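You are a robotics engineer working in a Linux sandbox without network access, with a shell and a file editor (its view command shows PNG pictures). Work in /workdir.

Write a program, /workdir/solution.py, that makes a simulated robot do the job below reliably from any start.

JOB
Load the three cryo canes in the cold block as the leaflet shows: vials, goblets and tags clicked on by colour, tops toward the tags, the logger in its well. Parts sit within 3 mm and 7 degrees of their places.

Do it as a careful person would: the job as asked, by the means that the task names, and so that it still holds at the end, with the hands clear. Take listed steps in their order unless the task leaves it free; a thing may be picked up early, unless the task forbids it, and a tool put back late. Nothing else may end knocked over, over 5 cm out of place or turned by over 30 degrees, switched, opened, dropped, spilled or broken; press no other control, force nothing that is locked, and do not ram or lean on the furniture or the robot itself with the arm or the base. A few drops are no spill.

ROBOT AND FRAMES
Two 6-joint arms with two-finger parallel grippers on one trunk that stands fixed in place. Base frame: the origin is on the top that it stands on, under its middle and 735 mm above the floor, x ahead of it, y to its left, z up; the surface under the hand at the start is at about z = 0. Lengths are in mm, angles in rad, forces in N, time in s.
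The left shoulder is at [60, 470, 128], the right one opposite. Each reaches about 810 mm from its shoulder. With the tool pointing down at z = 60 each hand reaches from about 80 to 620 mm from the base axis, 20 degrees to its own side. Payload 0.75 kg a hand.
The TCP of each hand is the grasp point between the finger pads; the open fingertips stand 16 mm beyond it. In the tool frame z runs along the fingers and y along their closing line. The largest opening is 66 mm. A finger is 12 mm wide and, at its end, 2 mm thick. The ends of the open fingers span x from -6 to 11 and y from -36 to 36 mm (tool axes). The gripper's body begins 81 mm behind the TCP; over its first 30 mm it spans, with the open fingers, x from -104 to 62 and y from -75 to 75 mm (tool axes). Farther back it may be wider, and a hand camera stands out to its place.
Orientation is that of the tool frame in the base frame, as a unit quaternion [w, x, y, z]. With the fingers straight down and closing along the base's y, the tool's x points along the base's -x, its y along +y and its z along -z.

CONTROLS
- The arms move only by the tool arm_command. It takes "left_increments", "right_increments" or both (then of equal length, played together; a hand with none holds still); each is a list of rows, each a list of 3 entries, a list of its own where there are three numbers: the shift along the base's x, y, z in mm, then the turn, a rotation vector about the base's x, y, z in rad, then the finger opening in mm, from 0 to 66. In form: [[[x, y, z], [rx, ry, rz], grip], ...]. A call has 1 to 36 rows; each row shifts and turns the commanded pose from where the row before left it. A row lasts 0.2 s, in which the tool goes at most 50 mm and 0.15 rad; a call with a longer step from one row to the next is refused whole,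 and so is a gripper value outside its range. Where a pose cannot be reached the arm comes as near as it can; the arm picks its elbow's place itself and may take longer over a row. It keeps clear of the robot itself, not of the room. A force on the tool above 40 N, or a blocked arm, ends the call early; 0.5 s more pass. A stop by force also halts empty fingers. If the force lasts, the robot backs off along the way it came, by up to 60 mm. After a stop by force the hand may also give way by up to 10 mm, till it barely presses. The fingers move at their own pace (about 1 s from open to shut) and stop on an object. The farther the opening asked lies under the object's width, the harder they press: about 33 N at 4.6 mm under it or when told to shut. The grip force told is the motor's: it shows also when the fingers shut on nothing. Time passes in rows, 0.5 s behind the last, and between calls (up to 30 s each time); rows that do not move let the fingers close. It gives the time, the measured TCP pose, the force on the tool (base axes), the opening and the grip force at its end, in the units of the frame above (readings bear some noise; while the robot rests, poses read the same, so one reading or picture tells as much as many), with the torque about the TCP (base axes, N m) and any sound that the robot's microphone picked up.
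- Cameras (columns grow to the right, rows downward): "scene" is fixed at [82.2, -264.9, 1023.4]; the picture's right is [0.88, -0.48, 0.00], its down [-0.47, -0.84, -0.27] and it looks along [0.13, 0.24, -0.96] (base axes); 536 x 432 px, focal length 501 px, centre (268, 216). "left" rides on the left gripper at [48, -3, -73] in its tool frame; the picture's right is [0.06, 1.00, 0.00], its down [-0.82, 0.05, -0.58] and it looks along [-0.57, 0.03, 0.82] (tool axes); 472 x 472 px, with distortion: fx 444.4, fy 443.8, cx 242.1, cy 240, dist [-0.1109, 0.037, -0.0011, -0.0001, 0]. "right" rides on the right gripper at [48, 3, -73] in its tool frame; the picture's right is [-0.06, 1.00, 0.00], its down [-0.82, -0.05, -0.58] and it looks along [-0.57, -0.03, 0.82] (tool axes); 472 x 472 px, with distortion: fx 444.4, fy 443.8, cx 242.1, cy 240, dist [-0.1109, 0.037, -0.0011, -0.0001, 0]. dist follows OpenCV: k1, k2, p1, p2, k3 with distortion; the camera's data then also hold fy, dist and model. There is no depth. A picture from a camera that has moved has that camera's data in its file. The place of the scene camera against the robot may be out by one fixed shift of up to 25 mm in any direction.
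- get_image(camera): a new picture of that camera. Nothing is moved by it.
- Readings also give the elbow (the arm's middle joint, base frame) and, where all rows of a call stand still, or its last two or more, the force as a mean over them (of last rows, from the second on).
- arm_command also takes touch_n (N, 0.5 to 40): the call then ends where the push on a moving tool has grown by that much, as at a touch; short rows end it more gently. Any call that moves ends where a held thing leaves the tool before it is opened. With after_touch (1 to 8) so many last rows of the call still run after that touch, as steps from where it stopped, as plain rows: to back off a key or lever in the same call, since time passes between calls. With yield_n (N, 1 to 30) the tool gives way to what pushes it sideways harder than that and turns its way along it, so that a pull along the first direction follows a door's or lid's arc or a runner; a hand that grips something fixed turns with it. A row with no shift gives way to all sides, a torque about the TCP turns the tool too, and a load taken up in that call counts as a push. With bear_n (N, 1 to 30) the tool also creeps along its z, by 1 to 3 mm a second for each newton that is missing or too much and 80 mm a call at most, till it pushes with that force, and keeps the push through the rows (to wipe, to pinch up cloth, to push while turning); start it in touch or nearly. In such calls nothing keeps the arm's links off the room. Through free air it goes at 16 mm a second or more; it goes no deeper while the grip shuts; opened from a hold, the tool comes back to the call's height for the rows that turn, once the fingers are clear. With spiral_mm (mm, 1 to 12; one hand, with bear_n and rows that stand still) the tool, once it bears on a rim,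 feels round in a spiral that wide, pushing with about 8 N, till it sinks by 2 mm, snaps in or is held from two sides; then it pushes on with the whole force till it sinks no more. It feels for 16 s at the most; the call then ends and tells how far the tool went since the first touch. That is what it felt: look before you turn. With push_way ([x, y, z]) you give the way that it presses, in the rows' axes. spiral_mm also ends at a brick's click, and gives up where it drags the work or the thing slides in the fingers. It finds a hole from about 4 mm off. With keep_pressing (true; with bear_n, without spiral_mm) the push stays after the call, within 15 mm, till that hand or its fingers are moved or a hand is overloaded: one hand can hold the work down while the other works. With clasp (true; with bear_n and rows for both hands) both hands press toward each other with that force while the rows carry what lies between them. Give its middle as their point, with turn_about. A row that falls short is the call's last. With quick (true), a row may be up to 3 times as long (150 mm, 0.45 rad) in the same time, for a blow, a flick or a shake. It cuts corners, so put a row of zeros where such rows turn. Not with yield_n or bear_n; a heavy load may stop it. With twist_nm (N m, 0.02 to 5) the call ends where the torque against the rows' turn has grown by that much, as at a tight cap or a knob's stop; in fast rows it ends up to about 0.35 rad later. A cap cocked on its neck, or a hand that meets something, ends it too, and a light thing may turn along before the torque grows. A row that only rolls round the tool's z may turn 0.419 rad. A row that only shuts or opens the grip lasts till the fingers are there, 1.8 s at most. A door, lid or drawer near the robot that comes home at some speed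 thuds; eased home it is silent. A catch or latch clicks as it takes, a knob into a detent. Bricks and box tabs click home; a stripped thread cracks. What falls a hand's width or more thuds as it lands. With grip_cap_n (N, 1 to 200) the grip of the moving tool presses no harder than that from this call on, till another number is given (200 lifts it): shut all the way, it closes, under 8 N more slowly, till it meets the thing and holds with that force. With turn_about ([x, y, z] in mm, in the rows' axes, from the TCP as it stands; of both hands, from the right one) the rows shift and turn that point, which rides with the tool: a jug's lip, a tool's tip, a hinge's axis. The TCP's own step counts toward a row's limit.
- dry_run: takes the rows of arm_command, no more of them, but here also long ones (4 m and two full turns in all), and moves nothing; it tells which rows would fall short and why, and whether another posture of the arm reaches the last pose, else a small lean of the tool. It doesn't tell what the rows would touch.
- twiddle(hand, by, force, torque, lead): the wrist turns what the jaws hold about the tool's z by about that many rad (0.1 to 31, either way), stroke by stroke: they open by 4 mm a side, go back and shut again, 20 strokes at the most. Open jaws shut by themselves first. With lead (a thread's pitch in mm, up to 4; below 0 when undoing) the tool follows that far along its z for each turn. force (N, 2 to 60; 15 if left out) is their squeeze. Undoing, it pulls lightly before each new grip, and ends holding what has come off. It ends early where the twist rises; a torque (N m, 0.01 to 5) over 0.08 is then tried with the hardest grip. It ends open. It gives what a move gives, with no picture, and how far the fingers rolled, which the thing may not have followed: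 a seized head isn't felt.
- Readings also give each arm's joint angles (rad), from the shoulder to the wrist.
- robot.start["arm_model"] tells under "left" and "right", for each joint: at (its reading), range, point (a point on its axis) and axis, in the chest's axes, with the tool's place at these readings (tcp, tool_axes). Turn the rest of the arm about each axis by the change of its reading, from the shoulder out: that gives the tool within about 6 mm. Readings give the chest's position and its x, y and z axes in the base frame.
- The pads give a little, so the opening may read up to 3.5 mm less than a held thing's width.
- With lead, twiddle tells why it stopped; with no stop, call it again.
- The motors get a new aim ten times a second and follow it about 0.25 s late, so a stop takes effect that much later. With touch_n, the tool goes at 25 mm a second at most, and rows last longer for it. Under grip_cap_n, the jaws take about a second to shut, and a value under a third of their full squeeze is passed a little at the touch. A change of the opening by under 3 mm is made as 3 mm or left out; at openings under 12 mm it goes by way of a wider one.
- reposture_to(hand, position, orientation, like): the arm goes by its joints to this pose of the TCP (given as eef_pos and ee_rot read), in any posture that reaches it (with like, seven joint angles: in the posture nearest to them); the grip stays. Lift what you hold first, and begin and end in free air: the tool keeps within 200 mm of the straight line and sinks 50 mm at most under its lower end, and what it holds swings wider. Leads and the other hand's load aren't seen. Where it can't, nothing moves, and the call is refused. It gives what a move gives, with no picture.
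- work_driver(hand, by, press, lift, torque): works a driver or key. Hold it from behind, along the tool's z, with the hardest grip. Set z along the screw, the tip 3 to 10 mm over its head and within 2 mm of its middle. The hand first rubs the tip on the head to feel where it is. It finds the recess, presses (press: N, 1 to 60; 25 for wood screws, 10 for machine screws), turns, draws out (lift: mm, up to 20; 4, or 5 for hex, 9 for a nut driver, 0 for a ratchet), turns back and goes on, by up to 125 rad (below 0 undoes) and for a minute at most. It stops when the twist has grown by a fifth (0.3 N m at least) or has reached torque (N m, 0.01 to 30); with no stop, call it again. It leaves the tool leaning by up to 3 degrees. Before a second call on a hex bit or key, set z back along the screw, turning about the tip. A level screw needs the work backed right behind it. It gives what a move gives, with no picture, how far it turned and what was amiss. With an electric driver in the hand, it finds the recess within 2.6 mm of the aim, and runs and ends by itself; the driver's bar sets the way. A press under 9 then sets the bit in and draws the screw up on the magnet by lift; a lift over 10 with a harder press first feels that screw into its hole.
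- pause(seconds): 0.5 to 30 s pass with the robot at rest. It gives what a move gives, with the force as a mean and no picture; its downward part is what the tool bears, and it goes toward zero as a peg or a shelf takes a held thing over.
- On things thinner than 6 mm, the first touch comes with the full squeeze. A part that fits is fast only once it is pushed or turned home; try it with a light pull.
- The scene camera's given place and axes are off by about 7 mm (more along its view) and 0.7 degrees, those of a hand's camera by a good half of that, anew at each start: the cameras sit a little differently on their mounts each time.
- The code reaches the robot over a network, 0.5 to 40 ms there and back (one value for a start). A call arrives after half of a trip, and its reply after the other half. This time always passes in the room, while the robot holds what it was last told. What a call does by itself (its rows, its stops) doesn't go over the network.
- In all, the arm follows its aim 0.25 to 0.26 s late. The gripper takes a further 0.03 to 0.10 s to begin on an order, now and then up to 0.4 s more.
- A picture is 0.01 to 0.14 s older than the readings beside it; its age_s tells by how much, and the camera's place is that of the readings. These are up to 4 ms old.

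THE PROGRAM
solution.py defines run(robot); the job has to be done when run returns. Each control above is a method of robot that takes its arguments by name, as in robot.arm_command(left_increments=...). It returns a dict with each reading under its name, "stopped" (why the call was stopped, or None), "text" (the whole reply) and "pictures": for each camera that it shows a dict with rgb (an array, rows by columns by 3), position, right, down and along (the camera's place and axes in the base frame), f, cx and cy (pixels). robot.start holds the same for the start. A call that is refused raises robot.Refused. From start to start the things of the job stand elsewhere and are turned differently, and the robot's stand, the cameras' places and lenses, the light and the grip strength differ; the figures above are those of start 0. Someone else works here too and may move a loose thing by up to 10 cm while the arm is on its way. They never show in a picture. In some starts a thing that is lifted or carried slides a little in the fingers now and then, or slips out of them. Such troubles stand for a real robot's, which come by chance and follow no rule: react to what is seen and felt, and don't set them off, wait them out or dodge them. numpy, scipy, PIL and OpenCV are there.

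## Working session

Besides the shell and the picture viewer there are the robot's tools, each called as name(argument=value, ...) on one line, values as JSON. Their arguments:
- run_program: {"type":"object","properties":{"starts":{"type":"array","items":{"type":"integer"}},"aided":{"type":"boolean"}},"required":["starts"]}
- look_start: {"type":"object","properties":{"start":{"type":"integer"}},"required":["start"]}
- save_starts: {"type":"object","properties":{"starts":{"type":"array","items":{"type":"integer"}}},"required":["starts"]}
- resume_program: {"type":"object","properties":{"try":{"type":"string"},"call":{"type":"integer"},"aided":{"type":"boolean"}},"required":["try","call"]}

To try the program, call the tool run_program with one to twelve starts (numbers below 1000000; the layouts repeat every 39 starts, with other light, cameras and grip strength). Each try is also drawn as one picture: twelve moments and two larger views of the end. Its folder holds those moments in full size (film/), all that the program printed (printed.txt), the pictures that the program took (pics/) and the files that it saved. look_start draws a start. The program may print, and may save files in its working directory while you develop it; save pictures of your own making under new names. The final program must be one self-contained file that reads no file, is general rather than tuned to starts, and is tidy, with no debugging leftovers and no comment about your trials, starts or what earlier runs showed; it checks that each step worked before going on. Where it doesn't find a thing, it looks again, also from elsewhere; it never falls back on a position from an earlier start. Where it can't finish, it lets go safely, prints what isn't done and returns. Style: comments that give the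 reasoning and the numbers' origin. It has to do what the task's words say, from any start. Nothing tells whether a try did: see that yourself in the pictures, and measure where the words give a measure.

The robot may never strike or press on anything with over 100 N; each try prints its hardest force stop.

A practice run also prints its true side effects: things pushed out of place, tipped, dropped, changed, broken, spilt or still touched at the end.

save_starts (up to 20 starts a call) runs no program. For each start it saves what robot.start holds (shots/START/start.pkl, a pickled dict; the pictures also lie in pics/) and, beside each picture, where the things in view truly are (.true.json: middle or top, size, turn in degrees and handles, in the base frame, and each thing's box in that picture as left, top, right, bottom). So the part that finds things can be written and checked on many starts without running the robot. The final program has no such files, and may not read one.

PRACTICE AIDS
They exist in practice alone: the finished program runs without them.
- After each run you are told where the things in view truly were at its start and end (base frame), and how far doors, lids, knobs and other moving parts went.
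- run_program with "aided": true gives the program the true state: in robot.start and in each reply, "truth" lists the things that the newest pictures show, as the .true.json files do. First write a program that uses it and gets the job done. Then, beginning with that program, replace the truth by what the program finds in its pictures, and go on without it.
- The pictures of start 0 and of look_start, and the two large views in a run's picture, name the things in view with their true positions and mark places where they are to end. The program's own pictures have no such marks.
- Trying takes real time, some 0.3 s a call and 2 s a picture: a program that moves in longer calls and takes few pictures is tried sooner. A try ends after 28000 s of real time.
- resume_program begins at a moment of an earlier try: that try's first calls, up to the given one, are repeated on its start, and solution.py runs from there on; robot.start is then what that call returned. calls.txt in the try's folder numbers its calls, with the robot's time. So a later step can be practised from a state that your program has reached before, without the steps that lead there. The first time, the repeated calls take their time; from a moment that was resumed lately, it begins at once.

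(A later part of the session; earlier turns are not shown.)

```bash
cd /workdir; cat src/80_job.py
```

```text
# ---------------------------------------------------------------- the job

CARRY = 64.0  # the lowest point of hand and load travels above the standing logger, the tallest part
# The chocks, rails and bare stretches of the mat that hold each kind. They only say where a search begins.
SUPPLY = {'cane': (325, -225), 'vial': (314, 290), 'goblet': (325, -340), 'tag': (400, 130), 'logger': (410, -90)}
# Height over its seat at which a part cannot yet touch: that of rim, prongs, stud or well, and 4 mm.
ENTRY = {'cane': 7.0, 'vial': 12.0, 'goblet': 12.0, 'tag': 12.0, 'logger': 15.5}
# A part that comes to rest so much higher than its seat is perched on one of those.
PERCHED = {'cane': 1.8, 'vial': 2.5, 'goblet': 2.5, 'tag': 2.8, 'logger': 5.0}
# Readings of force, which hold some 4 N of friction: a touch, and a push for a clip of up to 25 N.
TOUCH, FIRM = 8.0, 34.0
# Costs rank the ways to move a part; a hand that leans by 16 degrees costs 1.
RELAY_COST = 4.0  # for laying a part down on the way and taking it anew
TRIES = 12  # moves that a seat may take
# How much wider than the part the fingers may be opened, from narrow to wide, and what each costs.
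TAKING = ((3, 6.0), (6, 1.5), (9, 0.5), (13, 0.0))
RELEASING = ((3, 3.0), (6, 1.5), (9, 0.5), (13, 0.0))
# How far a seat may be from where it seems, in the hand's frame. One camera leaves most doubt along x.
OFFSETS = np.array(list(itertools.product(np.linspace(-3, 3, 25), np.linspace(-1, 1, 9), [0])))
LIKELY = np.exp(-0.5 * np.sum((OFFSETS / [1.4, 0.6, 1]) ** 2, axis=1))
JAWS = np.array([[-8.0, 0, 0], [8.0, 0, 0]])  # the points by which an empty hand is trimmed


class Plan:
    """An arm's grip on a part, with the part's pose and the opening where it is taken and where it is let go."""

    def __init__(self, cost, part, arm, grip, width, start, opening, end, release):
        self.cost, self.part, self.arm, self.grip, self.width = cost, part, arm, grip, width
        self.start, self.opening, self.end, self.release = start, opening, end, release


class Job:
    def __init__(self, robot):
        self.robot = robot
        self.arms = [Arm(robot, name) for name in SIDES]
        self.seats = leaflet_steps()
        self.bench = None
        self.busy = None  # the arm that is not parked
        self.troubled = False
        self.failures = []  # poses of the hand in which taking a part went wrong
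        self.taken_at = None  # where the part in the fingers lay

    # -------- getting ready

    def picture(self, camera):
        return Picture(self.robot.get_image(camera=camera)['pictures'][camera])

    def seat_camera(self, arm):
        """Park the arm, and measure how its camera sits on the hand."""
        tries = [find_mount(Picture(self.robot.start['pictures'][arm.name]), arm.first_tcp, arm.first_opening)]
        arm.anchor(self.parking(arm))
        if tries[0][0] < 0.8:
            tries.append(find_mount(self.picture(arm.name), chain(arm.side, arm.q)[0], arm.opening))
        arm.mount = max(tries, key=lambda t: t[0])[1]

    def overviews(self):
        """Pictures of the whole bench and the doubt in each camera's turn: the fixed one, then a raised hand's."""
        yield self.picture('scene'), 0.6
        for arm, y in itertools.product(self.arms[::-1], (300, 130)):
            arm.anchor(joints_for(arm.side, pose((200, -arm.side * y, 270), hand_turn(0, np.radians(-12)))))
            picture = self.picture(arm.name)
            picture.pose = chain(arm.side, arm.q)[0] @ TIP @ arm.mount
            arm.anchor(self.parking(arm))
            yield picture, 2.5

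    def prepare(self):
        for arm in self.arms:
            self.seat_camera(arm)
        for picture, degrees in self.overviews():
            picture.hide_robot()
            score, kit = find_kit(picture, degrees)
            if score < 0.5:
                continue
            calibration = Calibration(inverse(kit), spread((14, 14, 2), (0.15, 0.15, 0.7)) * (degrees / 0.6))
            self.bench = Bench(self.robot, calibration, find_leaflet(picture))
            for arm in self.arms:
                arm.calibration = calibration
            # Each arm first sees its end of the block from well above, which brings it to about 1 mm.
            views = [[self.view(np.array([x, y, MAT_TOP]), [arm]) for x in (260, 380)]
                     for arm, y in zip(self.arms, (160, -160))]
            if all(any(view and view.located for view in pair) for pair in views):
                return
            self.park(self.busy)
        raise Trouble('it was not found')

    @staticmethod
    def parking(arm):
        return joints_for(arm.side, pose((300, shoulder(arm.side)[1], 230), hand_turn(0)))

    # -------- moving about

    def hull(self, arm, opening=None):
        """Points of the hand and its load, in the hand's frame."""
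        points = [finger_points(arm.opening if opening is None else opening), BODY_POINTS]
        return np.concatenate(points + ([apply(arm.hold, outline_points(arm.load))] if arm.load else []))

    def lifted(self, arm, hand, level=CARRY):
        """The hand's pose raised so that nothing of it is lower than that level."""
        return raised(hand, max(0.0, level - apply(hand, self.hull(arm))[:, 2].min()))

    def route(self, arm, goal):
        """Postures that lead to the goal and keep clear of everything, or None."""
        start, end, hull, obstacles = arm.hand(), arm.posture(goal), self.hull(arm), self.bench.obstacles()
        if end is None:
            return None
        count = int(max(np.linalg.norm(gap(goal, start)[:3]) / 35, np.abs(end - arm.q).max() / 0.11)) + 2
        shares = (1 - np.cos(np.linspace(0, np.pi, int(1.3 * count) + 1)[1:])) / 2
        root, least = arm.root(), min(4.0, clearance(apply(start, hull), obstacles) - 1)
        for rise, tuck in ((0, 0), (25, 0), (0, 50), (50, 50), (50, 120), (120, 120), (60, -40), (140, 0)):
            postures = []
            for share in shares:
                direct, bow = arm.q + share * (end - arm.q), np.sin(np.pi * share)
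                hand = arm.hand(direct)
                hand[2, 3] = start[2, 3] + share * (goal[2, 3] - start[2, 3])
                hand = raised(self.lifted(arm, hand), rise * bow)
                hand[:2, 3] += tuck * bow * unit(root[:2] - hand[:2, 3])
                q = arm.posture(hand)
                if q is None and share < 0.2:
                    # The arm may have come to rest at a joint's end; from there the joints lead the way.
                    q, hand = direct, arm.hand(direct)
                if q is None or clearance(apply(hand, hull), obstacles, 20) < least + 8 * bow:
                    break
                postures.append(q)
            else:
                if arm.allows(postures):
                    return postures
        return None

    def travel(self, arm, goal):
        """Rise to the carrying height and go to a pose at least as high; the other arm makes way first."""
        if self.busy not in (None, arm):
            self.park(self.busy)
        self.busy = arm
        self.rise(arm)
        postures = self.route(arm, goal)
        if postures is None:
            # From a place beside the mat, the way round the leaflet and the pole is free.
            detour = self.route(arm, arm.hand(self.parking(arm)))
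            if detour:
                arm.follow(detour)
                postures = self.route(arm, goal)
        if postures is None:
            raise Trouble(f'no free way for the {arm.name} arm')
        arm.follow(postures)

    def rise(self, arm):
        above = self.lifted(arm, arm.hand())
        if above[2, 3] > arm.hand()[2, 3] + 3:
            arm.slide(above)

    def park(self, arm):
        self.travel(arm, arm.hand(self.parking(arm)))
        self.busy = None

    # -------- searching

    def view(self, point, arms, distance=290.0):
        """Look at a point from as nearly above as one of the arms can; returns the picture, if one could."""
        for arm in sorted(arms, key=lambda arm: np.linalg.norm(arm.root() - point)):
            away = point - arm.root()
            for lean, turn in itertools.product((-25, -12, 0, 15, 30), (0, 40, -40, 90, -90, 150, -150)):
                hand = pose(turn=hand_turn(np.arctan2(away[1], away[0]) + np.radians(turn), np.radians(lean)))
                camera = hand @ arm.mount
                hand[:3, 3] = point - camera[:3, 3] - distance * camera[:3, 2]
                if (comfortable(arm.posture(hand), 0.05)
                        and clearance(apply(hand, self.hull(arm, 66)), self.bench.obstacles()) > 25
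                        and arm.allows_pose(hand, 66)):
                    arm.grip = 66.0
                    self.travel(arm, hand)
                    return self.bench.look(arm)
        return None

    def sweep(self, near, enough, reach=np.inf, distance=290.0):
        """Look over what has not been seen of the bench, outward from near, till enough() says so."""
        distances = np.linalg.norm(CELLS[:, :2] - near, axis=1)
        while (self.bench.unseen & (distances < reach)).any() and not enough():
            unseen = CELLS[self.bench.unseen & (distances < reach)]
            wanted = np.exp(-np.linalg.norm(unseen[:, :2] - near, axis=1) / 80)
            point = unseen[((np.linalg.norm(unseen[:, None] - unseen, axis=2) < 75) @ wanted).argmax()]
            self.bench.unseen &= np.linalg.norm(CELLS - point, axis=1) > 45
            self.view(point, self.arms, distance)

    def search(self, seat):
        """The loose parts for a seat; they are looked for where they come or went missing, then all over."""
        kind, colour = seat.kind, seat.colour

        def count():
            return sum((part.kind, part.colour) == (kind, colour) for part in self.bench.parts)

        near = self.bench.lost.get((kind, colour), SUPPLY[kind])
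        self.sweep(near, lambda: count() >= STOCK[kind, colour], reach=170)
        for distance in (290.0, 220.0):
            self.sweep(near, lambda: self.bench.loose(kind, colour), distance=distance)
            if self.bench.loose(kind, colour):
                return self.bench.loose(kind, colour)
            self.bench.unseen[:] = True
        seat.tries += TRIES // 2  # two such searches are enough
        raise Trouble('it was not found')

    # -------- planning

    def pose_cost(self, arm, hand, width, openings, obstacles):
        """Cost of a hand's pose at a part that wide, and the best of the openings there; inf if it won't do."""
        def crowding(opening, enough):
            points = apply(hand, finger_points(opening))
            if clearance(points, obstacles, 3) < 0.3:
                return np.inf
            # With the fingers a little higher, what counts is the room beside them, not that under them.
            return 0.35 * (enough - min(clearance(points + [0, 0, up], obstacles, enough) for up in (1.5, 15))) ** 2

        postures = [arm.posture(hand), arm.posture(raised(hand, max(20.0, CARRY + 15 - hand[2, 3])))]
        if not all(comfortable(q) for q in postures):
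            return np.inf, None
        cost = max(np.maximum(0, 1 - np.minimum(q - PLAN_LOWEST, PLAN_HIGHEST - q) / 0.3).sum() for q in postures)
        cost += 4 * crowding(width, 3)
        if cost == np.inf or min(clearance(apply(raised(hand, up), BODY_POINTS), obstacles) for up in (0, 40)) < 8:
            return np.inf, None
        # The fingers pass through the narrower openings on their way.
        best = np.inf, None
        for gap_mm, extra in openings:
            crowded = crowding(width + gap_mm, 4)
            if crowded == np.inf:
                break
            best = min(best, (cost + extra + crowded, width + gap_mm), key=lambda b: b[0])
        return best

    def setback(self, hand):
        """A grip that went wrong is dearer next time, and so, by less, is any other grip there."""
        return sum((np.linalg.norm(hand[:3, 3] - failed[:3, 3]) < 25) + 2.5 * (apart(hand, failed) < 8)
                   for failed in self.failures)

    def plan(self, part, goals, without=None, limit=np.inf):
        """A cheap way for either arm to take the part to one of the goals, or None if there is none under limit."""
        obstacles = self.bench.obstacles(without or part)

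        def lean_cost(hand):
            return (np.degrees(np.arccos(np.clip(-hand[2, 2], -1, 1))) / 16) ** 2

        def best_twin(arm, poses, grip, width, taking, limit):
            root = arm.root()
            options = []
            for at in poses:
                hand = at @ grip
                if hand[2, 2] < -0.6:
                    # Of equals, take the one in which the camera looks away from the shoulder.
                    facing = unit(hand[:2, 3] - root[:2]) @ hand[:2, 0]
                    options.append((lean_cost(hand) + 0.15 * (1 + facing) + (taking and self.setback(hand)), at))
            best = limit, None, None
            for floor, at in sorted(options, key=lambda option: option[0]):
                if floor < best[0]:
                    cost, opening = self.pose_cost(arm, at @ grip, width, TAKING if taking else RELEASING, obstacles)
                    if floor + cost < best[0] and arm.allows_pose(at @ grip, opening):
                        best = floor + cost, at, opening
            return best

        starts = twins(part, part.pose, (0, -12, 12, -24, 24))
        ends = [at for goal in goals for at in twins(part, goal)]
        ranked = []
        for grip, width, cost in grips(part):
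            leans = [min(lean_cost(at @ grip) for at in poses) for poses in (starts[:2], ends[:2] + ends[-2:])]
            if max(leans) < 11:
                ranked.append((cost + sum(leans), leans[1], cost, grip, width))
        best = Plan(limit, *[None] * 8)
        for floor, put_floor, cost, grip, width in sorted(ranked, key=lambda r: r[0]):
            for arm in self.arms:
                if floor + 0.5 < best.cost:
                    extra = cost + 0.3 * (arm is not self.busy)
                    take, start, opening = best_twin(arm, starts, grip, width, True, best.cost - extra - put_floor)
                    if start is not None:
                        put, end, release = best_twin(arm, ends, grip, width, False, best.cost - extra - take)
                        if end is not None:
                            best = Plan(extra + take + put, part, arm, grip, width, start, opening, end, release)
        return best if best.arm else None

    def nearest_arm(self, point):
        return min(self.arms, key=lambda arm: np.linalg.norm(arm.root() - point))

    def rests(self, part, arms):
        """Poses at a free place in which to let go of the part, so that it is easier to take."""
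        if part.kind == 'cane':
            return [pose((RACK_X, RACK[part.colour], RAIL_TOP), rot_z(yaw)) for yaw in (0, np.pi)]
        place, half = self.bench.free_place(part, [arm.root() for arm in arms]), part.shape.bounds[1, 2]

        def lying(slope):
< truncated lines 287-351 >
...arm, plan.start @ plan.grip
        # A goblet needs the picture's whole height; anything else can be nearer the hand's side of it.
        point, row = (plan.start[:3, 3], -0.02) if plan.part.kind == 'goblet' else (hand[:3, 3], -0.2)
        for up, share in ((0, 1), (20, 0.5), (55, 1), (0, 0), (30, 0), (55, 0)):
            above = raised(self.lifted(arm, hand), up)
            camera = above @ arm.mount
            ray = camera[:3, :3] @ [0, row, 1]
            above[:3, 3] += share * (point - camera[:3, 3] - ray * (point[2] - camera[2, 3]) / ray[2])
            if (comfortable(arm.posture(above)) and arm.allows_pose(above, 66)
                    and clearance(apply(above, self.hull(arm, 66)), self.bench.obstacles()) > 10):
                return above
        return self.lifted(arm, hand)

    def approach(self, plan):
        """Go over the part and look at it, till the plan for it holds still; returns that plan."""
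        part, goal = plan.part, plan.end
        for attempt in range(4):
            arm = plan.arm
            arm.grip = 66.0
            self.travel(arm, self.lookout(plan))
            self.bench.look(arm, part)
            if part not in self.bench.parts:
                raise Trouble('it is no longer where it was')
            # Two grips of equal merit must not take turns for ever.
            if attempt >= 2 and apart(rolled_like(part, part.pose, plan.start), plan.start) < 3:
                return plan
            plan = self.plan(part, [goal])
            if plan is None:
                raise Trouble('it lies otherwise than it seemed')
            way = gap(self.lookout(plan), arm.hand())
            if plan.arm is arm and np.linalg.norm(way * [1, 1, 0.3, 40, 40, 40]) < 15:
                return plan
        raise Trouble('it could not be made out')

    def take(self, plan):
        part, arm = plan.part, plan.arm

        def aim():
            if part not in self.bench.parts:
                raise Trouble('it is no longer where it was')
            start = rolled_like(part, resting(part, self.bench.bodies(part)), plan.start)
            if apart(start, plan.start) > 8:
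                raise Trouble('it lies otherwise than it seemed')
            return start @ plan.grip

        arm.set_grip(plan.opening)
        arm.slide(self.lifted(arm, aim()))
        arm.slide(raised(aim(), 16))
        self.bench.look(arm, part)
        hand = aim()
        arm.slide(raised(hand, 9))
        arm.settle(raised(hand, 9), JAWS, 1.3)
        arm.slide(hand, step=5)
        arm.settle(hand, JAWS, 2.2, tries=3, height=1.6)
        arm.set_grip(0)
        self.bench.parts.remove(part)
        # The fingers push the part to their middle and turn it square to them.
        hold = inverse(arm.hand()) @ hand @ inverse(plan.grip)
        arm.load, arm.width, arm.clicked, self.taken_at = part, plan.width, False, plan.start
        arm.hold = pose(hold[:3, 3] * [1, 0, 1], inverse(plan.grip)[:3, :3])
        if not arm.holds():
            raise Trouble('the fingers did not close on it')
        arm.slide(raised(arm.hand(), 14), step=5)

    def watch(self, arm, focus=None):
        """Look, and make sure that the load is still in the fingers, and the right way round."""
        top = arm.hold[:3, 2]
        self.bench.look(arm, focus)
        if not arm.holds():
            raise Trouble('it slipped out of the fingers')
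        if arm.hold[:3, 2] @ top < 0:
            raise Trouble('it is the other way round')

    def insert(self, plan, seat):
        """Bring the load over its seat, trim it there by sight, let it down and press it home."""
        arm, part, cane = plan.arm, plan.part, seat.on and seat.on.part
        marks = part.ends()[:1] if abs(plan.end[2, part.long_axis]) > 0.7 else part.ends()

        def aim(height=0.0, offset=(0, 0, 0)):
            return raised(rolled_like(part, seat.pose, plan.end) @ inverse(arm.hold) @ pose(offset), height)

        self.travel(arm, self.lifted(arm, aim()))
        self.watch(arm, cane)
        chances, arm.clicked = LIKELY.copy(), False
        for attempt in range(6):
            if clearance(apply(aim(2), finger_points(arm.width)), self.bench.obstacles(), 3) < 0:
                raise Trouble('it has slid in the fingers')
            offset = OFFSETS[chances.argmax()]
            arm.slide(aim(ENTRY[part.kind] + 1, offset), step=8)
            for _ in range(2):
                self.watch(arm, cane)
                arm.settle(aim(ENTRY[part.kind], offset), apply(arm.hold, marks), 0.8)
            arm.slide(aim(0, offset), step=3, free=False, rest=2)
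            arm.press(TOUCH)
            miss = (arm.hand() @ arm.hold)[:3, 3] - seat.pose[:3, 3]
            excess = arm.hand()[2, 3] - aim()[2, 3] - PERCHED[part.kind]
            # A part that has slid down in the fingers seems a little perched, so it gets its push as well.
            if cane and excess < (1.0 if attempt >= 2 else 0):
                arm.press_home(FIRM)
            if arm.clicked or excess < 0:
                return
            # The chamfers would have led it in from about 1.3 mm, so the seat is not where it came down.
            landed = miss[:2] @ arm.hand()[:2, :2]
            chances *= 1 - 0.95 * np.exp(-(np.linalg.norm(OFFSETS[:, :2] - landed, axis=1) / 1.3) ** 4)
            self.watch(arm, cane)
            arm.relax()
        raise Trouble('it did not go into its place')

    def let_go(self, arm, opening, seat=None):
        part = arm.load
        part.pose, part.grain, part.balked = arm.hand() @ arm.hold, 1.0, False
        if seat:
            seat.occupy(part, arm.clicked)
        arm.load = None
        self.bench.parts.append(part)
        arm.set_grip(opening)
        arm.slide(raised(arm.hand(), 15), step=6, free=False)
        self.rise(arm)
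        arm.set_grip(66)
        return part

    def has_room(self, arm, rest, opening):
        """Whether hand and load are clear of everything just above that pose of rest."""
        hand = raised(rest @ inverse(arm.hold), 3)
        return clearance(apply(hand, self.hull(arm, opening)), self.bench.obstacles()) > 0

    def lay_down(self, arm, rest, opening):
        self.travel(arm, self.lifted(arm, rest @ inverse(arm.hold)))
        self.watch(arm)
        if rest is not self.taken_at and not self.has_room(arm, rest, opening):
            raise Trouble('its place of rest is not free')
        arm.slide(raised(rest @ inverse(arm.hold), 8))
        arm.slide(rest @ inverse(arm.hold), step=3, free=False, rest=2)
        arm.press(TOUCH - 1)
        self.bench.look(arm, self.let_go(arm, opening))

    def confirm(self, seat):
        """With the hand over the seat, see that the part is in it and that its cane has stayed."""
        part, cane = seat.part, seat.on and seat.on.part
        picture = self.bench.look(self.busy, cane or part)
        if self.bench.check(picture, part) is None and not part.clicked:
            self.bench.forget(part)
        if cane:
            self.bench.check(picture, cane)
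        if not seat.part:
            raise Trouble('it is not in its place')

    def tamp(self, seat):
        """Press a part that lies in its seat with the shut fingers, which cannot slip on it as a grip can."""
        part, top = seat.part, pose(seat.pose[:3, 3] + [0, 0, 7 if seat.kind == 'tag' else TUBE_RADIUS])
        arm, obstacles = self.nearest_arm(top[:3, 3]), self.bench.obstacles(part)
        # The fingertips' edge lies across the lane, so that it does not glance off a tube.
        hands = [top @ pose(turn=rot_x(lean) @ hand_turn(yaw))
                 for lean in np.radians((0, -10, 10, -20, 20)) for yaw in (0, np.pi)]
        hand = min(hands, key=lambda hand: self.pose_cost(arm, hand, 0, [(0, 0)], obstacles)[0] + 10 * hand[2, 2])
        arm.grip = 66.0
        self.travel(arm, self.lifted(arm, hand))
        self.bench.look(arm, seat.on.part)
        arm.set_grip(0)
        arm.clicked = False
        try:
            for _ in range(2):
                if not arm.clicked:
                    arm.slide(raised(hand, 8), step=8)
                    arm.settle(raised(hand, 7), JAWS, 1.2)
                    arm.slide(hand, step=3, free=False, rest=2)
                    arm.press(TOUCH)
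                    if arm.hand()[2, 3] < top[2, 3] - 7:
                        seat.vacate()
                        self.bench.parts.remove(part)
                        raise Trouble('the fingers found its place empty')
                    arm.press_home(FIRM)
        finally:
            part.clicked = arm.clicked
        self.rise(arm)
        if not part.clicked:
            # It may lie on an end stop, which no push cures, so it is to be taken out and put in anew.
            part.balked, part.evidence = True, 0.0
            seat.vacate()
            raise Trouble('it did not click')

    # -------- the whole job

    def recover(self):
        """After any trouble: lift the hand clear, and lay down what it still holds."""
        arm = self.busy
        if arm is None or not self.troubled:
            return
        arm.relax()
        if arm.load and not arm.holds():
            arm.load.pose = arm.hand() @ arm.hold
            self.bench.forget(arm.load)
            arm.load = None
        if not arm.load:
            arm.set_grip(min(66.0, arm.opening + 8))
        if self.lifted(arm, arm.hand())[2, 3] > arm.hand()[2, 3] + 15:
            arm.slide(raised(arm.hand(), 15), step=6, free=False)
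        self.rise(arm)
        if arm.load:
            self.lay_down(arm, *self.way_out(arm))
        self.troubled = False

    def way_out(self, arm):
        """A pose of rest that the arm can reach as it holds its load, else the one it came from; and the opening."""
        part, obstacles = arm.load, self.bench.obstacles()
        part.pose = arm.hand() @ arm.hold
        options = [(30.0, self.taken_at, arm.width + 6)]
        for rest, up in itertools.product(self.rests(part, [arm]), (0, 2, 4)):
            for at in twins(part, raised(rest, up)):
                hand = at @ inverse(arm.hold)
                if hand[2, 2] < -0.6:
                    cost, opening = self.pose_cost(arm, hand, arm.width, RELEASING, obstacles)
                    if opening and self.has_room(arm, at, opening):
                        options.append((cost + up + 10 * (1 + hand[2, 2]), at, opening))
        return min(options, key=lambda option: option[0])[1:]

    def fell_in(self, seat):
        """Whether a part that went missing near this seat lies in it, where its colour does not stand out."""
        bench, part = self.bench, Part(seat.kind, seat.colour, seat.pose)

        def near(other):
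            return other.shape is part.shape and np.linalg.norm(other.pose[:2, 3] - seat.pose[:2, 3]) < 15

        if not any(map(near, bench.missed)):
            return False
        bench.parts = [other for other in bench.parts if other.seat or not near(other)]
        plan = self.plan(part, [seat.pose])
        if plan:
            plan.arm.grip = 66.0
            self.travel(plan.arm, self.lifted(plan.arm, plan.end @ plan.grip))
            bench.add(part)
            seat.occupy(part, any(other.clicked for other in bench.missed if near(other)))
            self.attempt(seat, self.confirm, seat)
        bench.missed = [other for other in bench.missed if not near(other)]
        return seat.part is not None

    def advance(self, seat):
        """One move toward filling the seat."""
        if seat.part:
            return self.tamp(seat)
        if self.fell_in(seat):
            return
        self.recover()
        plan, direct = self.choose(seat)
        try:
            plan = self.approach(plan)
            self.take(plan)
        except Trouble:
            self.failures.append(plan.start @ plan.grip)
            raise
        if not direct:
            return self.lay_down(plan.arm, plan.end, plan.release)
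        try:
            self.insert(plan, seat)
        except Trouble:
            # What has clicked is fast on its cane, whatever stopped the arm after that.
            if not (seat.on and plan.arm.clicked):
                raise
        self.let_go(plan.arm, plan.release, seat)
        self.confirm(seat)

    def attempt(self, name, step, *arguments):
        """Do a step from a safe state; returns whether it went through.

        A fit that a picture leaves nothing to go by raises ValueError, which a new picture cures.
        """
        try:
            self.recover()
            step(*arguments)
        except (Trouble, self.robot.Refused, ValueError) as trouble:
            print(f'{name}: {trouble}')
            self.troubled = True
            return False
        return True

    def fill(self, seats):
        """Always work on the first of these seats that is not done, then look all of them over."""
        for _ in range(4):
            while seat := next((seat for seat in seats if not seat.done and seat.tries < TRIES
                                and (seat.on is None or seat.on.part)), None):
                seat.tries += 1
                self.attempt(seat, self.advance, seat)
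            filled = [seat.part for seat in seats]
            if self.attempt('looking over the block', self.inspect) and filled == [seat.part for seat in seats]:
                return

    def inspect(self):
        """Look over the block; whatever is not in its seat counts as loose again."""
        for y in (120, -80):
            picture = self.view(np.array([250.0, y, BLOCK_TOP]), self.arms, 230.0)
            for seat in self.seats:
                if picture and seat.part:
                    self.bench.check(picture, seat.part)

    def withdraw(self):
        """Leave the hands empty and clear of everything."""
        if any(self.attempt('withdrawing', lambda: self.busy and self.park(self.busy)) for _ in range(3)):
            return
        arm = self.busy
        if arm.load:
            # No place of rest could be reached, so the load is let down on whatever is under it.
            self.robot.arm_command(**{arm.name + '_increments': [[[0, 0, -8], [0, 0, 0], 0]] * 20}, touch_n=10)
            opening = min(66.0, arm.opening + 10)
            self.robot.arm_command(**{arm.name + '_increments': [[[0, 0, 0], [0, 0, 0], opening]]
                                      + [[[0, 0, 10], [0, 0, 0], opening]] * 8})

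    def work(self):
        if any(self.attempt('finding the kit', self.prepare) for _ in range(3)):
            self.fill(self.seats[:len(LANES)])
            self.fill(self.seats)
            self.withdraw()
        for seat in self.seats:
            if not seat.part:
                print(f'Not done: the {seat} is not in its place.')
            elif not seat.done:
                print(f'Not done: the {seat} lies in its place, but was not heard to click.')


def cheapest(plans):
    return min((plan for plan in plans if plan), key=lambda plan: plan.cost, default=None)


def run(robot):
    Job(robot).work()
```

```bash
cd /workdir; cat src/10_head.py src/20_arm.py
```

```text
"""Load three cryo canes in the cold block as the leaflet shows.

The steps are the leaflet's: the canes into the lanes of their colours, five red and five blue vials
and two goblets onto them with their tops toward the studs, a tag on each stud, the logger in its well.
Each part is looked for, seen from close by, taken, measured in the fingers, trimmed over its seat by
sight and pressed till it is heard to click. A picture then confirms it. After any trouble the hand is
emptied, and the step begins anew from what the cameras show.

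All poses are 4 x 4 matrices in the kit's frame: z up from the table, the lanes along y with their
colour marks toward +y, x away from the robot. Lengths are in mm, angles in rad, forces in N.

The arms' readings are degrees off the truth, so every hand picture is matched against a model of
the kit, and each match corrects a model of that arm's errors. The sizes of the kit and its parts
come from matching this model to hand pictures taken from many sides.
"""
import itertools

import cv2
import numpy as np
from scipy.linalg import block_diag
from scipy.ndimage import gaussian_filter1d, maximum_filter1d
from scipy.spatial.transform import Rotation


# ---------------------------------------------------------------- geometry

def rot_x(a):
    c, s = np.cos(a), np.sin(a)
    return np.array([[1.0, 0, 0], [0, c, -s], [0, s, c]])


def rot_y(a):
    c, s = np.cos(a), np.sin(a)
    return np.array([[c, 0, s], [0, 1.0, 0], [-s, 0, c]])


def rot_z(a):
    c, s = np.cos(a), np.sin(a)
    return np.array([[c, -s, 0], [s, c, 0], [0, 0, 1.0]])


def pose(place=(0, 0, 0), turn=None):
    T = np.eye(4)
    T[:3, 3] = place
    if turn is not None:
        T[:3, :3] = turn
    return T


def inverse(T):
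    return pose(-T[:3, :3].T @ T[:3, 3], T[:3, :3].T)


def apply(T, points):
    return np.asarray(points, float) @ T[:3, :3].T + T[:3, 3]


def nudge(T, step):
    """T shifted by step[:3] and turned about its own origin by the rotation vector step[3:]."""
    return pose(T[:3, 3] + step[:3], cv2.Rodrigues(np.array(step[3:], float))[0] @ T[:3, :3])


def gap(A, B):
    """The step that nudges B to A."""
    return np.r_[A[:3, 3] - B[:3, 3], Rotation.from_matrix(A[:3, :3] @ B[:3, :3].T).as_rotvec()]


def apart(A, B):
    """How far two poses differ in mm, a turn counting by what it moves the end of a vial."""
    return np.linalg.norm(gap(A, B) * [1, 1, 1, 25, 25, 25])


def raised(T, height):
    return pose((0, 0, height)) @ T


def unit(v):
    return v / (np.linalg.norm(v, axis=-1, keepdims=True) + 1e-12)


def spread(mm, degrees):
    """Covariance of a pose step from standard deviations (one for all axes, or one each)."""
    return np.diag(np.r_[np.ones(3) * mm, np.ones(3) * np.radians(degrees)] ** 2)


def hand_turn(yaw, lean=0.0):
    """Fingers down, the camera looking along the heading yaw, the tips leaning that way by lean."""
    return rot_z(yaw) @ rot_y(np.pi - lean)


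class Trouble(Exception):
    """A step did not work out; the caller looks again and retries."""


# ---------------------------------------------------------------- the arms

SIDES = {'left': -1.0, 'right': 1.0}
# Link lengths and joint ranges as robot.start["arm_model"] gives them.
UPPER_ARM = np.array([59.55, 0.0, 300.0])
FOREARM, HAND = 300.0, 199.7
LOWEST = np.array([-3.054, -1.815, 0.035, -3.054, -1.83, -3.054])
HIGHEST = np.array([3.054, 1.222, 3.107, 3.054, 2.199, 3.054])
# Planned postures stay clear of the stops, the stretched elbow and the straight wrist, and do not
# put the elbow out behind the table, where no camera looks.
PLAN_LOWEST = np.array([-1.6, -0.7, 0.55, -2.6, 0.2, -2.97])
PLAN_HIGHEST = np.array([1.9, 1.15, 2.85, 2.6, 2.12, 2.97])
# "The hand's pose" is always that of the point midway between the fingertips, with the tool's axes.
# The task puts it about 16 mm beyond the TCP and 3 mm toward the camera.
TIP = pose((3.6, 0, 16.2))
# Joint stiffness in N m per rad, from the force that a commanded overshoot makes on the block.
STIFFNESS = np.array([90.0, 400.0, 360.0, 22.0, 60.0, 22.0])
# Beyond this distance from its shoulder's axis, no pose of the hand meets the robot.
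SHOULDER_ROOM = 250.0
# A joint breaks loose and stops again within about this much of where it is sent.
JUDDER = np.array([2.4, 2.6, 3.0, 2.7, 3.6, 3.5]) * 1e-3


def shoulder(side):
    return np.array([60.0, -470.0 * side, 128.0])


def chain(side, q):
    """The TCP's pose, the joints' axes and a point on each, in the base frame."""
    turn = rot_z(side * q[0])
    upper = turn @ rot_y(q[1])
    fore = upper @ rot_y(q[2])
    roll = fore @ rot_z(side * q[3])
    tool = roll @ rot_y(q[4]) @ rot_z(side * q[5])
    root = shoulder(side)
    elbow = root + upper @ UPPER_ARM
    wrist = elbow + FOREARM * fore[:, 2]
    axes = np.array([side * turn[:, 2], turn[:, 1], turn[:, 1],
                     side * fore[:, 2], roll[:, 1], side * tool[:, 2]])
    points = np.array([root, root, elbow, wrist, wrist, wrist])
    return pose(wrist + HAND * tool[:, 2], tool), axes, points


def joints_for(side, tcp):
    """The elbow-up posture for a pose of the TCP, or None if it is out of reach."""
    wrist = tcp[:3, 3] - HAND * tcp[:3, 2] - shoulder(side)
    upper, crank = np.linalg.norm(UPPER_ARM), np.arctan2(UPPER_ARM[0], UPPER_ARM[2])
    cosine = (wrist @ wrist - upper ** 2 - FOREARM ** 2) / (2 * upper * FOREARM)
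    if abs(cosine) > 1:
        return None
    bend, heading = np.arccos(cosine), np.arctan2(wrist[1], wrist[0])
    lift = (np.arctan2(np.hypot(wrist[0], wrist[1]), wrist[2]) - crank
            - np.arctan2(FOREARM * np.sin(bend), upper + FOREARM * cosine))
    rest = (rot_z(heading) @ rot_y(lift + bend + crank)).T @ tcp[:3, :3]
    return np.array([side * heading, lift, bend + crank, side * np.arctan2(rest[1, 2], rest[0, 2]),
                     np.arccos(np.clip(rest[2, 2], -1, 1)), side * np.arctan2(rest[2, 1], -rest[2, 0])])


def jacobian(side, q, at=TIP):
    tcp, axes, points = chain(side, q)
    return np.r_[np.cross(axes, (tcp @ at)[:3, 3] - points).T, axes.T]


def weight_torques(side, q):
    """Rough torques of the arm's own weight (N m); only their trend with the posture matters."""
    tcp, axes, points = chain(side, q)
    masses = np.array([points[2], points[3], points[3] + 110 * tcp[:3, 2]])
    newtons = np.array([[8, 7, 9]] * 2 + [[0, 7, 9]] + [[0, 0, 9]] * 3)
    levers = np.einsum('jm,jmc->jc', newtons, masses[None] - points[:, None]) / 1000
    return levers[:, 0] * axes[:, 1] - levers[:, 1] * axes[:, 0]


class Calibration:
    """Kalman filter for where each hand truly is in the kit's frame, given its joint readings.

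    The state is the robot's pose and, for each arm, six groups of six: the error of its foot, the
    joints' offsets, gain errors and flex under weight, the error of the hand's seat, and a local
    rest that fades as the arm moves on.
    """
    USUAL = np.array([0.7, 0.2, 1.8, 0.0, 1.2, 0.0])  # a posture over the mat, from which gain errors count
    LOCAL = spread(0.9, 0.25)
    FADE = 0.6  # joint travel over which the local rest is forgotten

    def __init__(self, base, doubt):
        self.base = base
        # Together these doubts make the "some millimetres and 2 to 6 degrees" of the task at the hand.
        per_arm = block_diag(spread(1.5, 0.2), np.diag(np.array([10, 20, 25, 45, 45, 45]) ** 2 / 1e6),
                             np.eye(6) * 0.006 ** 2, np.diag(np.array([0, 1, 1.5, 3, 3, 0]) ** 2 / 1e6),
                             spread(1.5, 0.5), self.LOCAL)
        self.cov = block_diag(doubt, per_arm, per_arm)
        self.state = np.zeros(len(self.cov))
        self.last_seen = {}

    @staticmethod
    def rows(side):
        return np.r_[0:6, np.arange(36) + (6 if side < 0 else 42)]

    def hand(self, side, q, state=None):
        state = self.state[self.rows(side)] if state is None else state
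        robot, foot, offset, gain, flex, seat, local = state.reshape(7, 6)
        true_q = q + offset + gain * (q - self.USUAL) + flex * weight_torques(side, q)
        root = pose(shoulder(side))
        hand = nudge(root, foot) @ inverse(root) @ chain(side, true_q)[0] @ nudge(TIP, seat)
        return nudge(nudge(self.base, robot) @ hand, local)

    def expect(self, side, q, mount):
        """The camera's expected pose, its covariance, and its slope in the state."""
        local = self.rows(side)[-6:]
        keep = np.exp(-(np.linalg.norm((q - self.last_seen.get(side, q)) * [1, 1, 1, .4, .4, .3])
                        / self.FADE) ** 1.5)
        self.last_seen[side] = q.copy()
        self.state[local] *= keep
        self.cov[local] *= keep
        self.cov[:, local] *= keep
        self.cov[np.ix_(local, local)] += (1 - keep ** 2) * self.LOCAL + spread(0.25, 0.06)
        rows = self.rows(side)
        camera = self.hand(side, q) @ mount
        slope = np.zeros((6, len(self.state)))
        for row, step in zip(rows, np.eye(len(rows)) * 1e-5):
            slope[:, row] = gap(self.hand(side, q, self.state[rows] + step) @ mount, camera) * 1e5
        return camera, slope @ self.cov @ slope.T, slope

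    def correct(self, side, q, mount, slope, camera, cov):
        """Take over a camera pose and covariance that were fitted with expect()'s as the prior."""
        prior = slope @ self.cov @ slope.T
        gain = self.cov @ slope.T @ np.linalg.inv(prior)
        for _ in range(3):
            self.state += gain @ gap(camera, self.hand(side, q) @ mount)
        self.cov -= gain @ (prior - cov) @ gain.T
        self.cov = (self.cov + self.cov.T) / 2


class Arm:
    """One arm. The robot takes only steps of its commanded pose, so that pose is tracked here.

    A soft joint with friction rests behind its command: by its sag, plus or minus a dead band,
    depending on the way it last moved. Both grow with its load and are learned from each free move.
    """

    def __init__(self, robot, name):
        self.robot, self.name, self.side = robot, name, SIDES[name]
        self.calibration = None
        self.mount = None  # the camera's pose in the hand's frame
        self.grip = 66.0
        self.load = None  # the part in the fingers
        self.hold = None  # its pose in the hand's frame
        self.width = None  # its width between the fingers
        self.clicked = False  # whether a click has been heard since this was last cleared
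        self.read(robot.start)
        self.first_tcp, self.first_opening = chain(self.side, self.q)[0], self.opening
        self.command = self.q.copy()
        # Per joint, in mrad: constant, sag per N m, dead band, dead band per N m.
        self.lag_terms = np.array([[0, 0, 3, 0], [0, -2.2, 5.5, 1.1], [0, -1.7, 4.5, 0.8],
                                   [0, -8, 2.2, 0], [0, -8, 3.5, 0], [0, 0, 2.5, 0]], float)
        self.lag_cov = np.tile(np.diag([1.5, 0.7, 0.8, 0.25]) ** 2, (6, 1, 1))

    def read(self, reply):
        self.reply = reply
        self.clicked |= any(sound in str(reply.get('heard')) for sound in ('snap', 'click'))
        q = np.delete(np.array(reply[self.name + '_joint angles'], float), 2)
        # The TCP's place is given more finely than the joint angles are, so let it refine them.
        J = jacobian(self.side, q, np.eye(4))[:3]
        miss = np.array(reply[self.name + '_eef_pos']) - chain(self.side, q)[0][:3, 3]
        self.q = q + J.T @ np.linalg.solve(J @ J.T + 2e4 * np.eye(3), miss)
        self.opening = float(reply[self.name + '_opening'])
        self.force = np.array(reply.get(self.name + '_mean force', reply[self.name + '_contact_force']))

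    def hand(self, q=None):
        return self.calibration.hand(self.side, self.q if q is None else q)

    def root(self):
        return apply(self.calibration.base, shoulder(self.side))

    def holds(self):
        """Whether the fingers are shut on something as wide as the load; the pads give by about 1.3 mm."""
        return abs(self.opening + 1.3 - self.width) < 2.5

    def posture(self, hand):
        """The joint readings at which the hand truly has this pose, or None if there are none."""
        base = nudge(self.calibration.base, self.calibration.state[:6])
        tcp = inverse(base) @ hand @ inverse(TIP)
        for _ in range(3):
            q = joints_for(self.side, tcp)
            if q is None:
                return None
            tcp = tcp @ TIP @ inverse(self.hand(q)) @ hand @ inverse(TIP)
        q = joints_for(self.side, tcp)
        if q is None or np.any(q < LOWEST + 0.03) or np.any(q > HIGHEST - 0.03):
            return None
        # The elbow, some 50 mm thick each way, keeps 30 mm from the wall.
        return q if apply(base, chain(self.side, q)[2][2])[1] > SIDE_WALL + 80 else None

    def allows(self, postures):
        """Whether the robot, which keeps clear of its own shoulder, would go through these postures."""
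        tcps = [chain(self.side, q)[0] for q in [self.command, *postures[::-1][::len(postures) // 36 + 1][::-1]]]
        if min(np.linalg.norm((tcp[:3, 3] - shoulder(self.side))[:2]) for tcp in tcps[1:]) > SHOULDER_ROOM:
            return True
        rows = [[step[:3].tolist(), step[3:].tolist(), self.grip] for step in map(gap, tcps[1:], tcps)]
        return f'{self.name} hand would fall short' not in self.robot.dry_run(**{self.name + '_increments': rows})

    def allows_pose(self, hand, opening):
        """Whether the hand can come down to this pose with that opening, with 6 mm to spare for its lag."""
        away = (hand[:3, 3] - self.root()) * [1, 1, 0]
        if np.linalg.norm(away) > SHOULDER_ROOM:
            return True
        # The robot answers for the fingers as they are now; wider ones are like a hand that is nearer.
        nearer = pose(-unit(away) * (6 + (opening - self.opening) / 2 * abs(unit(away) @ hand[:3, 1])))
        down = [self.posture(raised(nearer @ hand, up)) for up in (max(0, 190 - hand[2, 3]), 50, 25, 0)]
        if any(q is None for q in down):
            return False
        return self.allows([*np.linspace(self.command, down[0], 9)[1:], *down[1:]])

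    def lag_basis(self, q, way):
        load = weight_torques(self.side, q)
        return np.c_[np.ones(6), load, way, way * np.abs(load)]

    def lag(self, q, way):
        return (self.lag_basis(q, way) * self.lag_terms).sum(1) / 1000

    def learn_lag(self, moved):
        basis = self.lag_basis(self.q, np.sign(moved))
        surprise = 1000 * (self.command - self.q - self.lag(self.q, np.sign(moved)))
        for j in np.flatnonzero((np.abs(moved) > 0.012) & (np.abs(surprise) < 20)):
            cov = self.lag_cov[j] + np.diag([0.15, 0.02, 0.05, 0.01]) ** 2
            gain = cov @ basis[j] / (basis[j] @ cov @ basis[j] + (1000 * JUDDER[j]) ** 2)
            self.lag_terms[j] += gain * surprise[j]
            self.lag_cov[j] = cov - np.outer(gain, basis[j] @ cov)

    def anchor(self, q):
        """Make the commanded pose known: this control sets it outright."""
        tcp = chain(self.side, q)[0]
        turn = np.roll(Rotation.from_matrix(tcp[:3, :3]).as_quat(), 1)
        self.read(self.robot.reposture_to(hand=self.name, position=tcp[:3, 3].tolist(),
                                          orientation=turn.tolist(), like=np.insert(q, 2, 0).tolist()))
        self.command = q.copy()

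    def send(self, commands, rest=0):
        """Step the command through these postures, one row each unless it would pass 50 mm or 0.15 rad."""
        rows, last = [], self.command
        for command in commands:
            command = np.clip(command, LOWEST + 0.005, HIGHEST - 0.005)
            for count in itertools.count(1):
                tcps = [chain(self.side, last + (command - last) * k / count)[0] for k in range(count + 1)]
                steps = np.array([gap(b, a) for a, b in zip(tcps, tcps[1:])])
                if (np.linalg.norm(steps.reshape(-1, 2, 3), axis=2) < [45, 0.145]).all():
                    break
            rows += [[step[:3].tolist(), step[3:].tolist(), self.grip] for step in steps]
            last = command
        rows += [[[0, 0, 0], [0, 0, 0], self.grip]] * rest
        for first in range(0, len(rows), 36):
            self.read(self.robot.arm_command(**{self.name + '_increments': rows[first:first + 36]}))
            stopped = self.reply['stopped']
            if stopped or f'{self.name} hand out of reach' in self.reply['text']:
                # The robot has then changed the commanded pose by itself.
                self.command = self.unloaded()
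                self.anchor(self.command)
                raise Trouble(f'the {self.name} arm {stopped or "fell short"}')
        self.command = last

    def follow(self, postures, rest=0):
        """Move through these joint readings, with each joint commanded ahead by its lag."""
        q, command, commands, moved = self.q, self.command, [], np.zeros(6)
        for goal in postures:
            moving = np.abs(goal - q) > 1e-3
            way = np.sign(goal - q)
            if not commands:
                # Take up most of the dead bands first, so that all joints start together.
                ready = q + self.lag(q, 0.6 * way)
                commands.append(np.where(moving & (way * (ready - command) > 0), ready, command))
            command = np.where(moving, goal + self.lag(goal, way), command)
            moved = np.where(moving, goal - q + moved * (np.sign(moved) == way), moved)
            q = np.where(moving, goal, q)
            commands.append(command)
        self.send(commands, rest)
        return moved

    def slide(self, goal, step=12.0, free=True, rest=0):
        """Move the hand to goal along a straight line, about step mm a row."""
        start = self.hand()
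        way = gap(goal, start)
        count = int(max(np.linalg.norm(way[:3]) / step, np.linalg.norm(way[3:]) / 0.1)) + 1
        postures = [self.posture(nudge(start, way * (k + 1) / count)) for k in range(count)]
        if any(q is None for q in postures):
            raise Trouble(f'out of the {self.name} arm\'s reach')
        moved = self.follow(postures, rest)
        if free:
            self.learn_lag(moved)

    def settle(self, goal, points, within, tries=10, height=0.2):
        """Trim the pose till these points of the hand's frame are within so many mm of their aims.

        Their height counts only by the given share. Every joint that moves adds its judder, so
        only those are moved that are worth it.
        """
        weights = np.tile([1, 1, height], len(points)) / np.sqrt(len(points))
        trust, last = 1.0, np.zeros(len(weights) + 3)
        for _ in range(tries):
            here = apply(self.hand(), points)
            error = np.r_[weights * (apply(goal, points) - here).ravel(), 12 * gap(goal, self.hand())[3:]]
            if np.linalg.norm(error) < within:
                return
            turn = self.calibration.base[:3, :3]
            J = np.r_[weights[:, None] * np.concatenate([turn @ jacobian(self.side, self.q, TIP @ pose(point))[:3]
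                                                         for point in points]),
                      12 * turn @ jacobian(self.side, self.q)[3:]]
            best = np.inf
            for chosen in itertools.product((0, 1), repeat=6):
                if any(chosen):
                    part = J * chosen
                    trial = np.linalg.solve(part.T @ part + 1000 * np.eye(6), part.T @ error)
                    cost = np.sum((error - J @ trial) ** 2) + 0.5 * np.sum((part * JUDDER) ** 2) + 1000 * trial @ trial
                    if cost < best:
                        best, step = cost, trial
            if best > 0.9 * error @ error:
                return
            # Each joint has its dead band to cross too; an overshoot shows that these are narrower here.
            if error @ last < -0.6 * last @ last:
                trust /= 2
            way, last = np.sign(step), error
            slack = np.maximum(way * (self.q + self.lag(self.q, way) - self.command), 0)
            self.send([self.command + step + trust * way * slack])

        self.grip = float(opening)
        self.send([], rest=1)

    def press(self, newtons):
        """Press straight down till the reading reaches that force, or something clicks."""
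        for _ in range(9):
            # The robot stops at a reading of 40 N in all, and friction shows in it sideways too.
            lacking = min(newtons - self.force[2], 36.5 - np.linalg.norm(self.force))
            if self.clicked or lacking < 1.5:
                return
            beyond = jacobian(self.side, self.q)[2] * -min(lacking, 12) / 1000 / STIFFNESS
            # Joints that last moved the other way have their dead band to cross first.
            way = np.clip(beyond / 0.004, -1, 1)
            slack = np.maximum(np.sign(way) * (self.q + self.lag(self.q, way) - self.command), 0) * np.sign(way)
            self.send([self.command + slack + beyond / 2, self.command + slack + beyond], rest=3)

    def press_home(self, newtons):
        """From a touch: press with that force or till a click, and ease off again to the touch."""
        touch = self.command
        try:
            self.press(newtons)
        except Trouble:
            return  # a stop by force has eased off already
        self.send([(self.command + touch) / 2, touch], rest=1)

    def unloaded(self):
        """The command that neither pushes nor lifts: as if the hand had just sunk to here."""
        way = np.linalg.lstsq(jacobian(self.side, self.q), [0, 0, -1.0, 0, 0, 0], rcond=None)[0]
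        return self.q + self.lag(self.q, np.clip(way * 2e3, -1, 1))

    def relax(self):
        self.send([self.unloaded()], rest=1)
```

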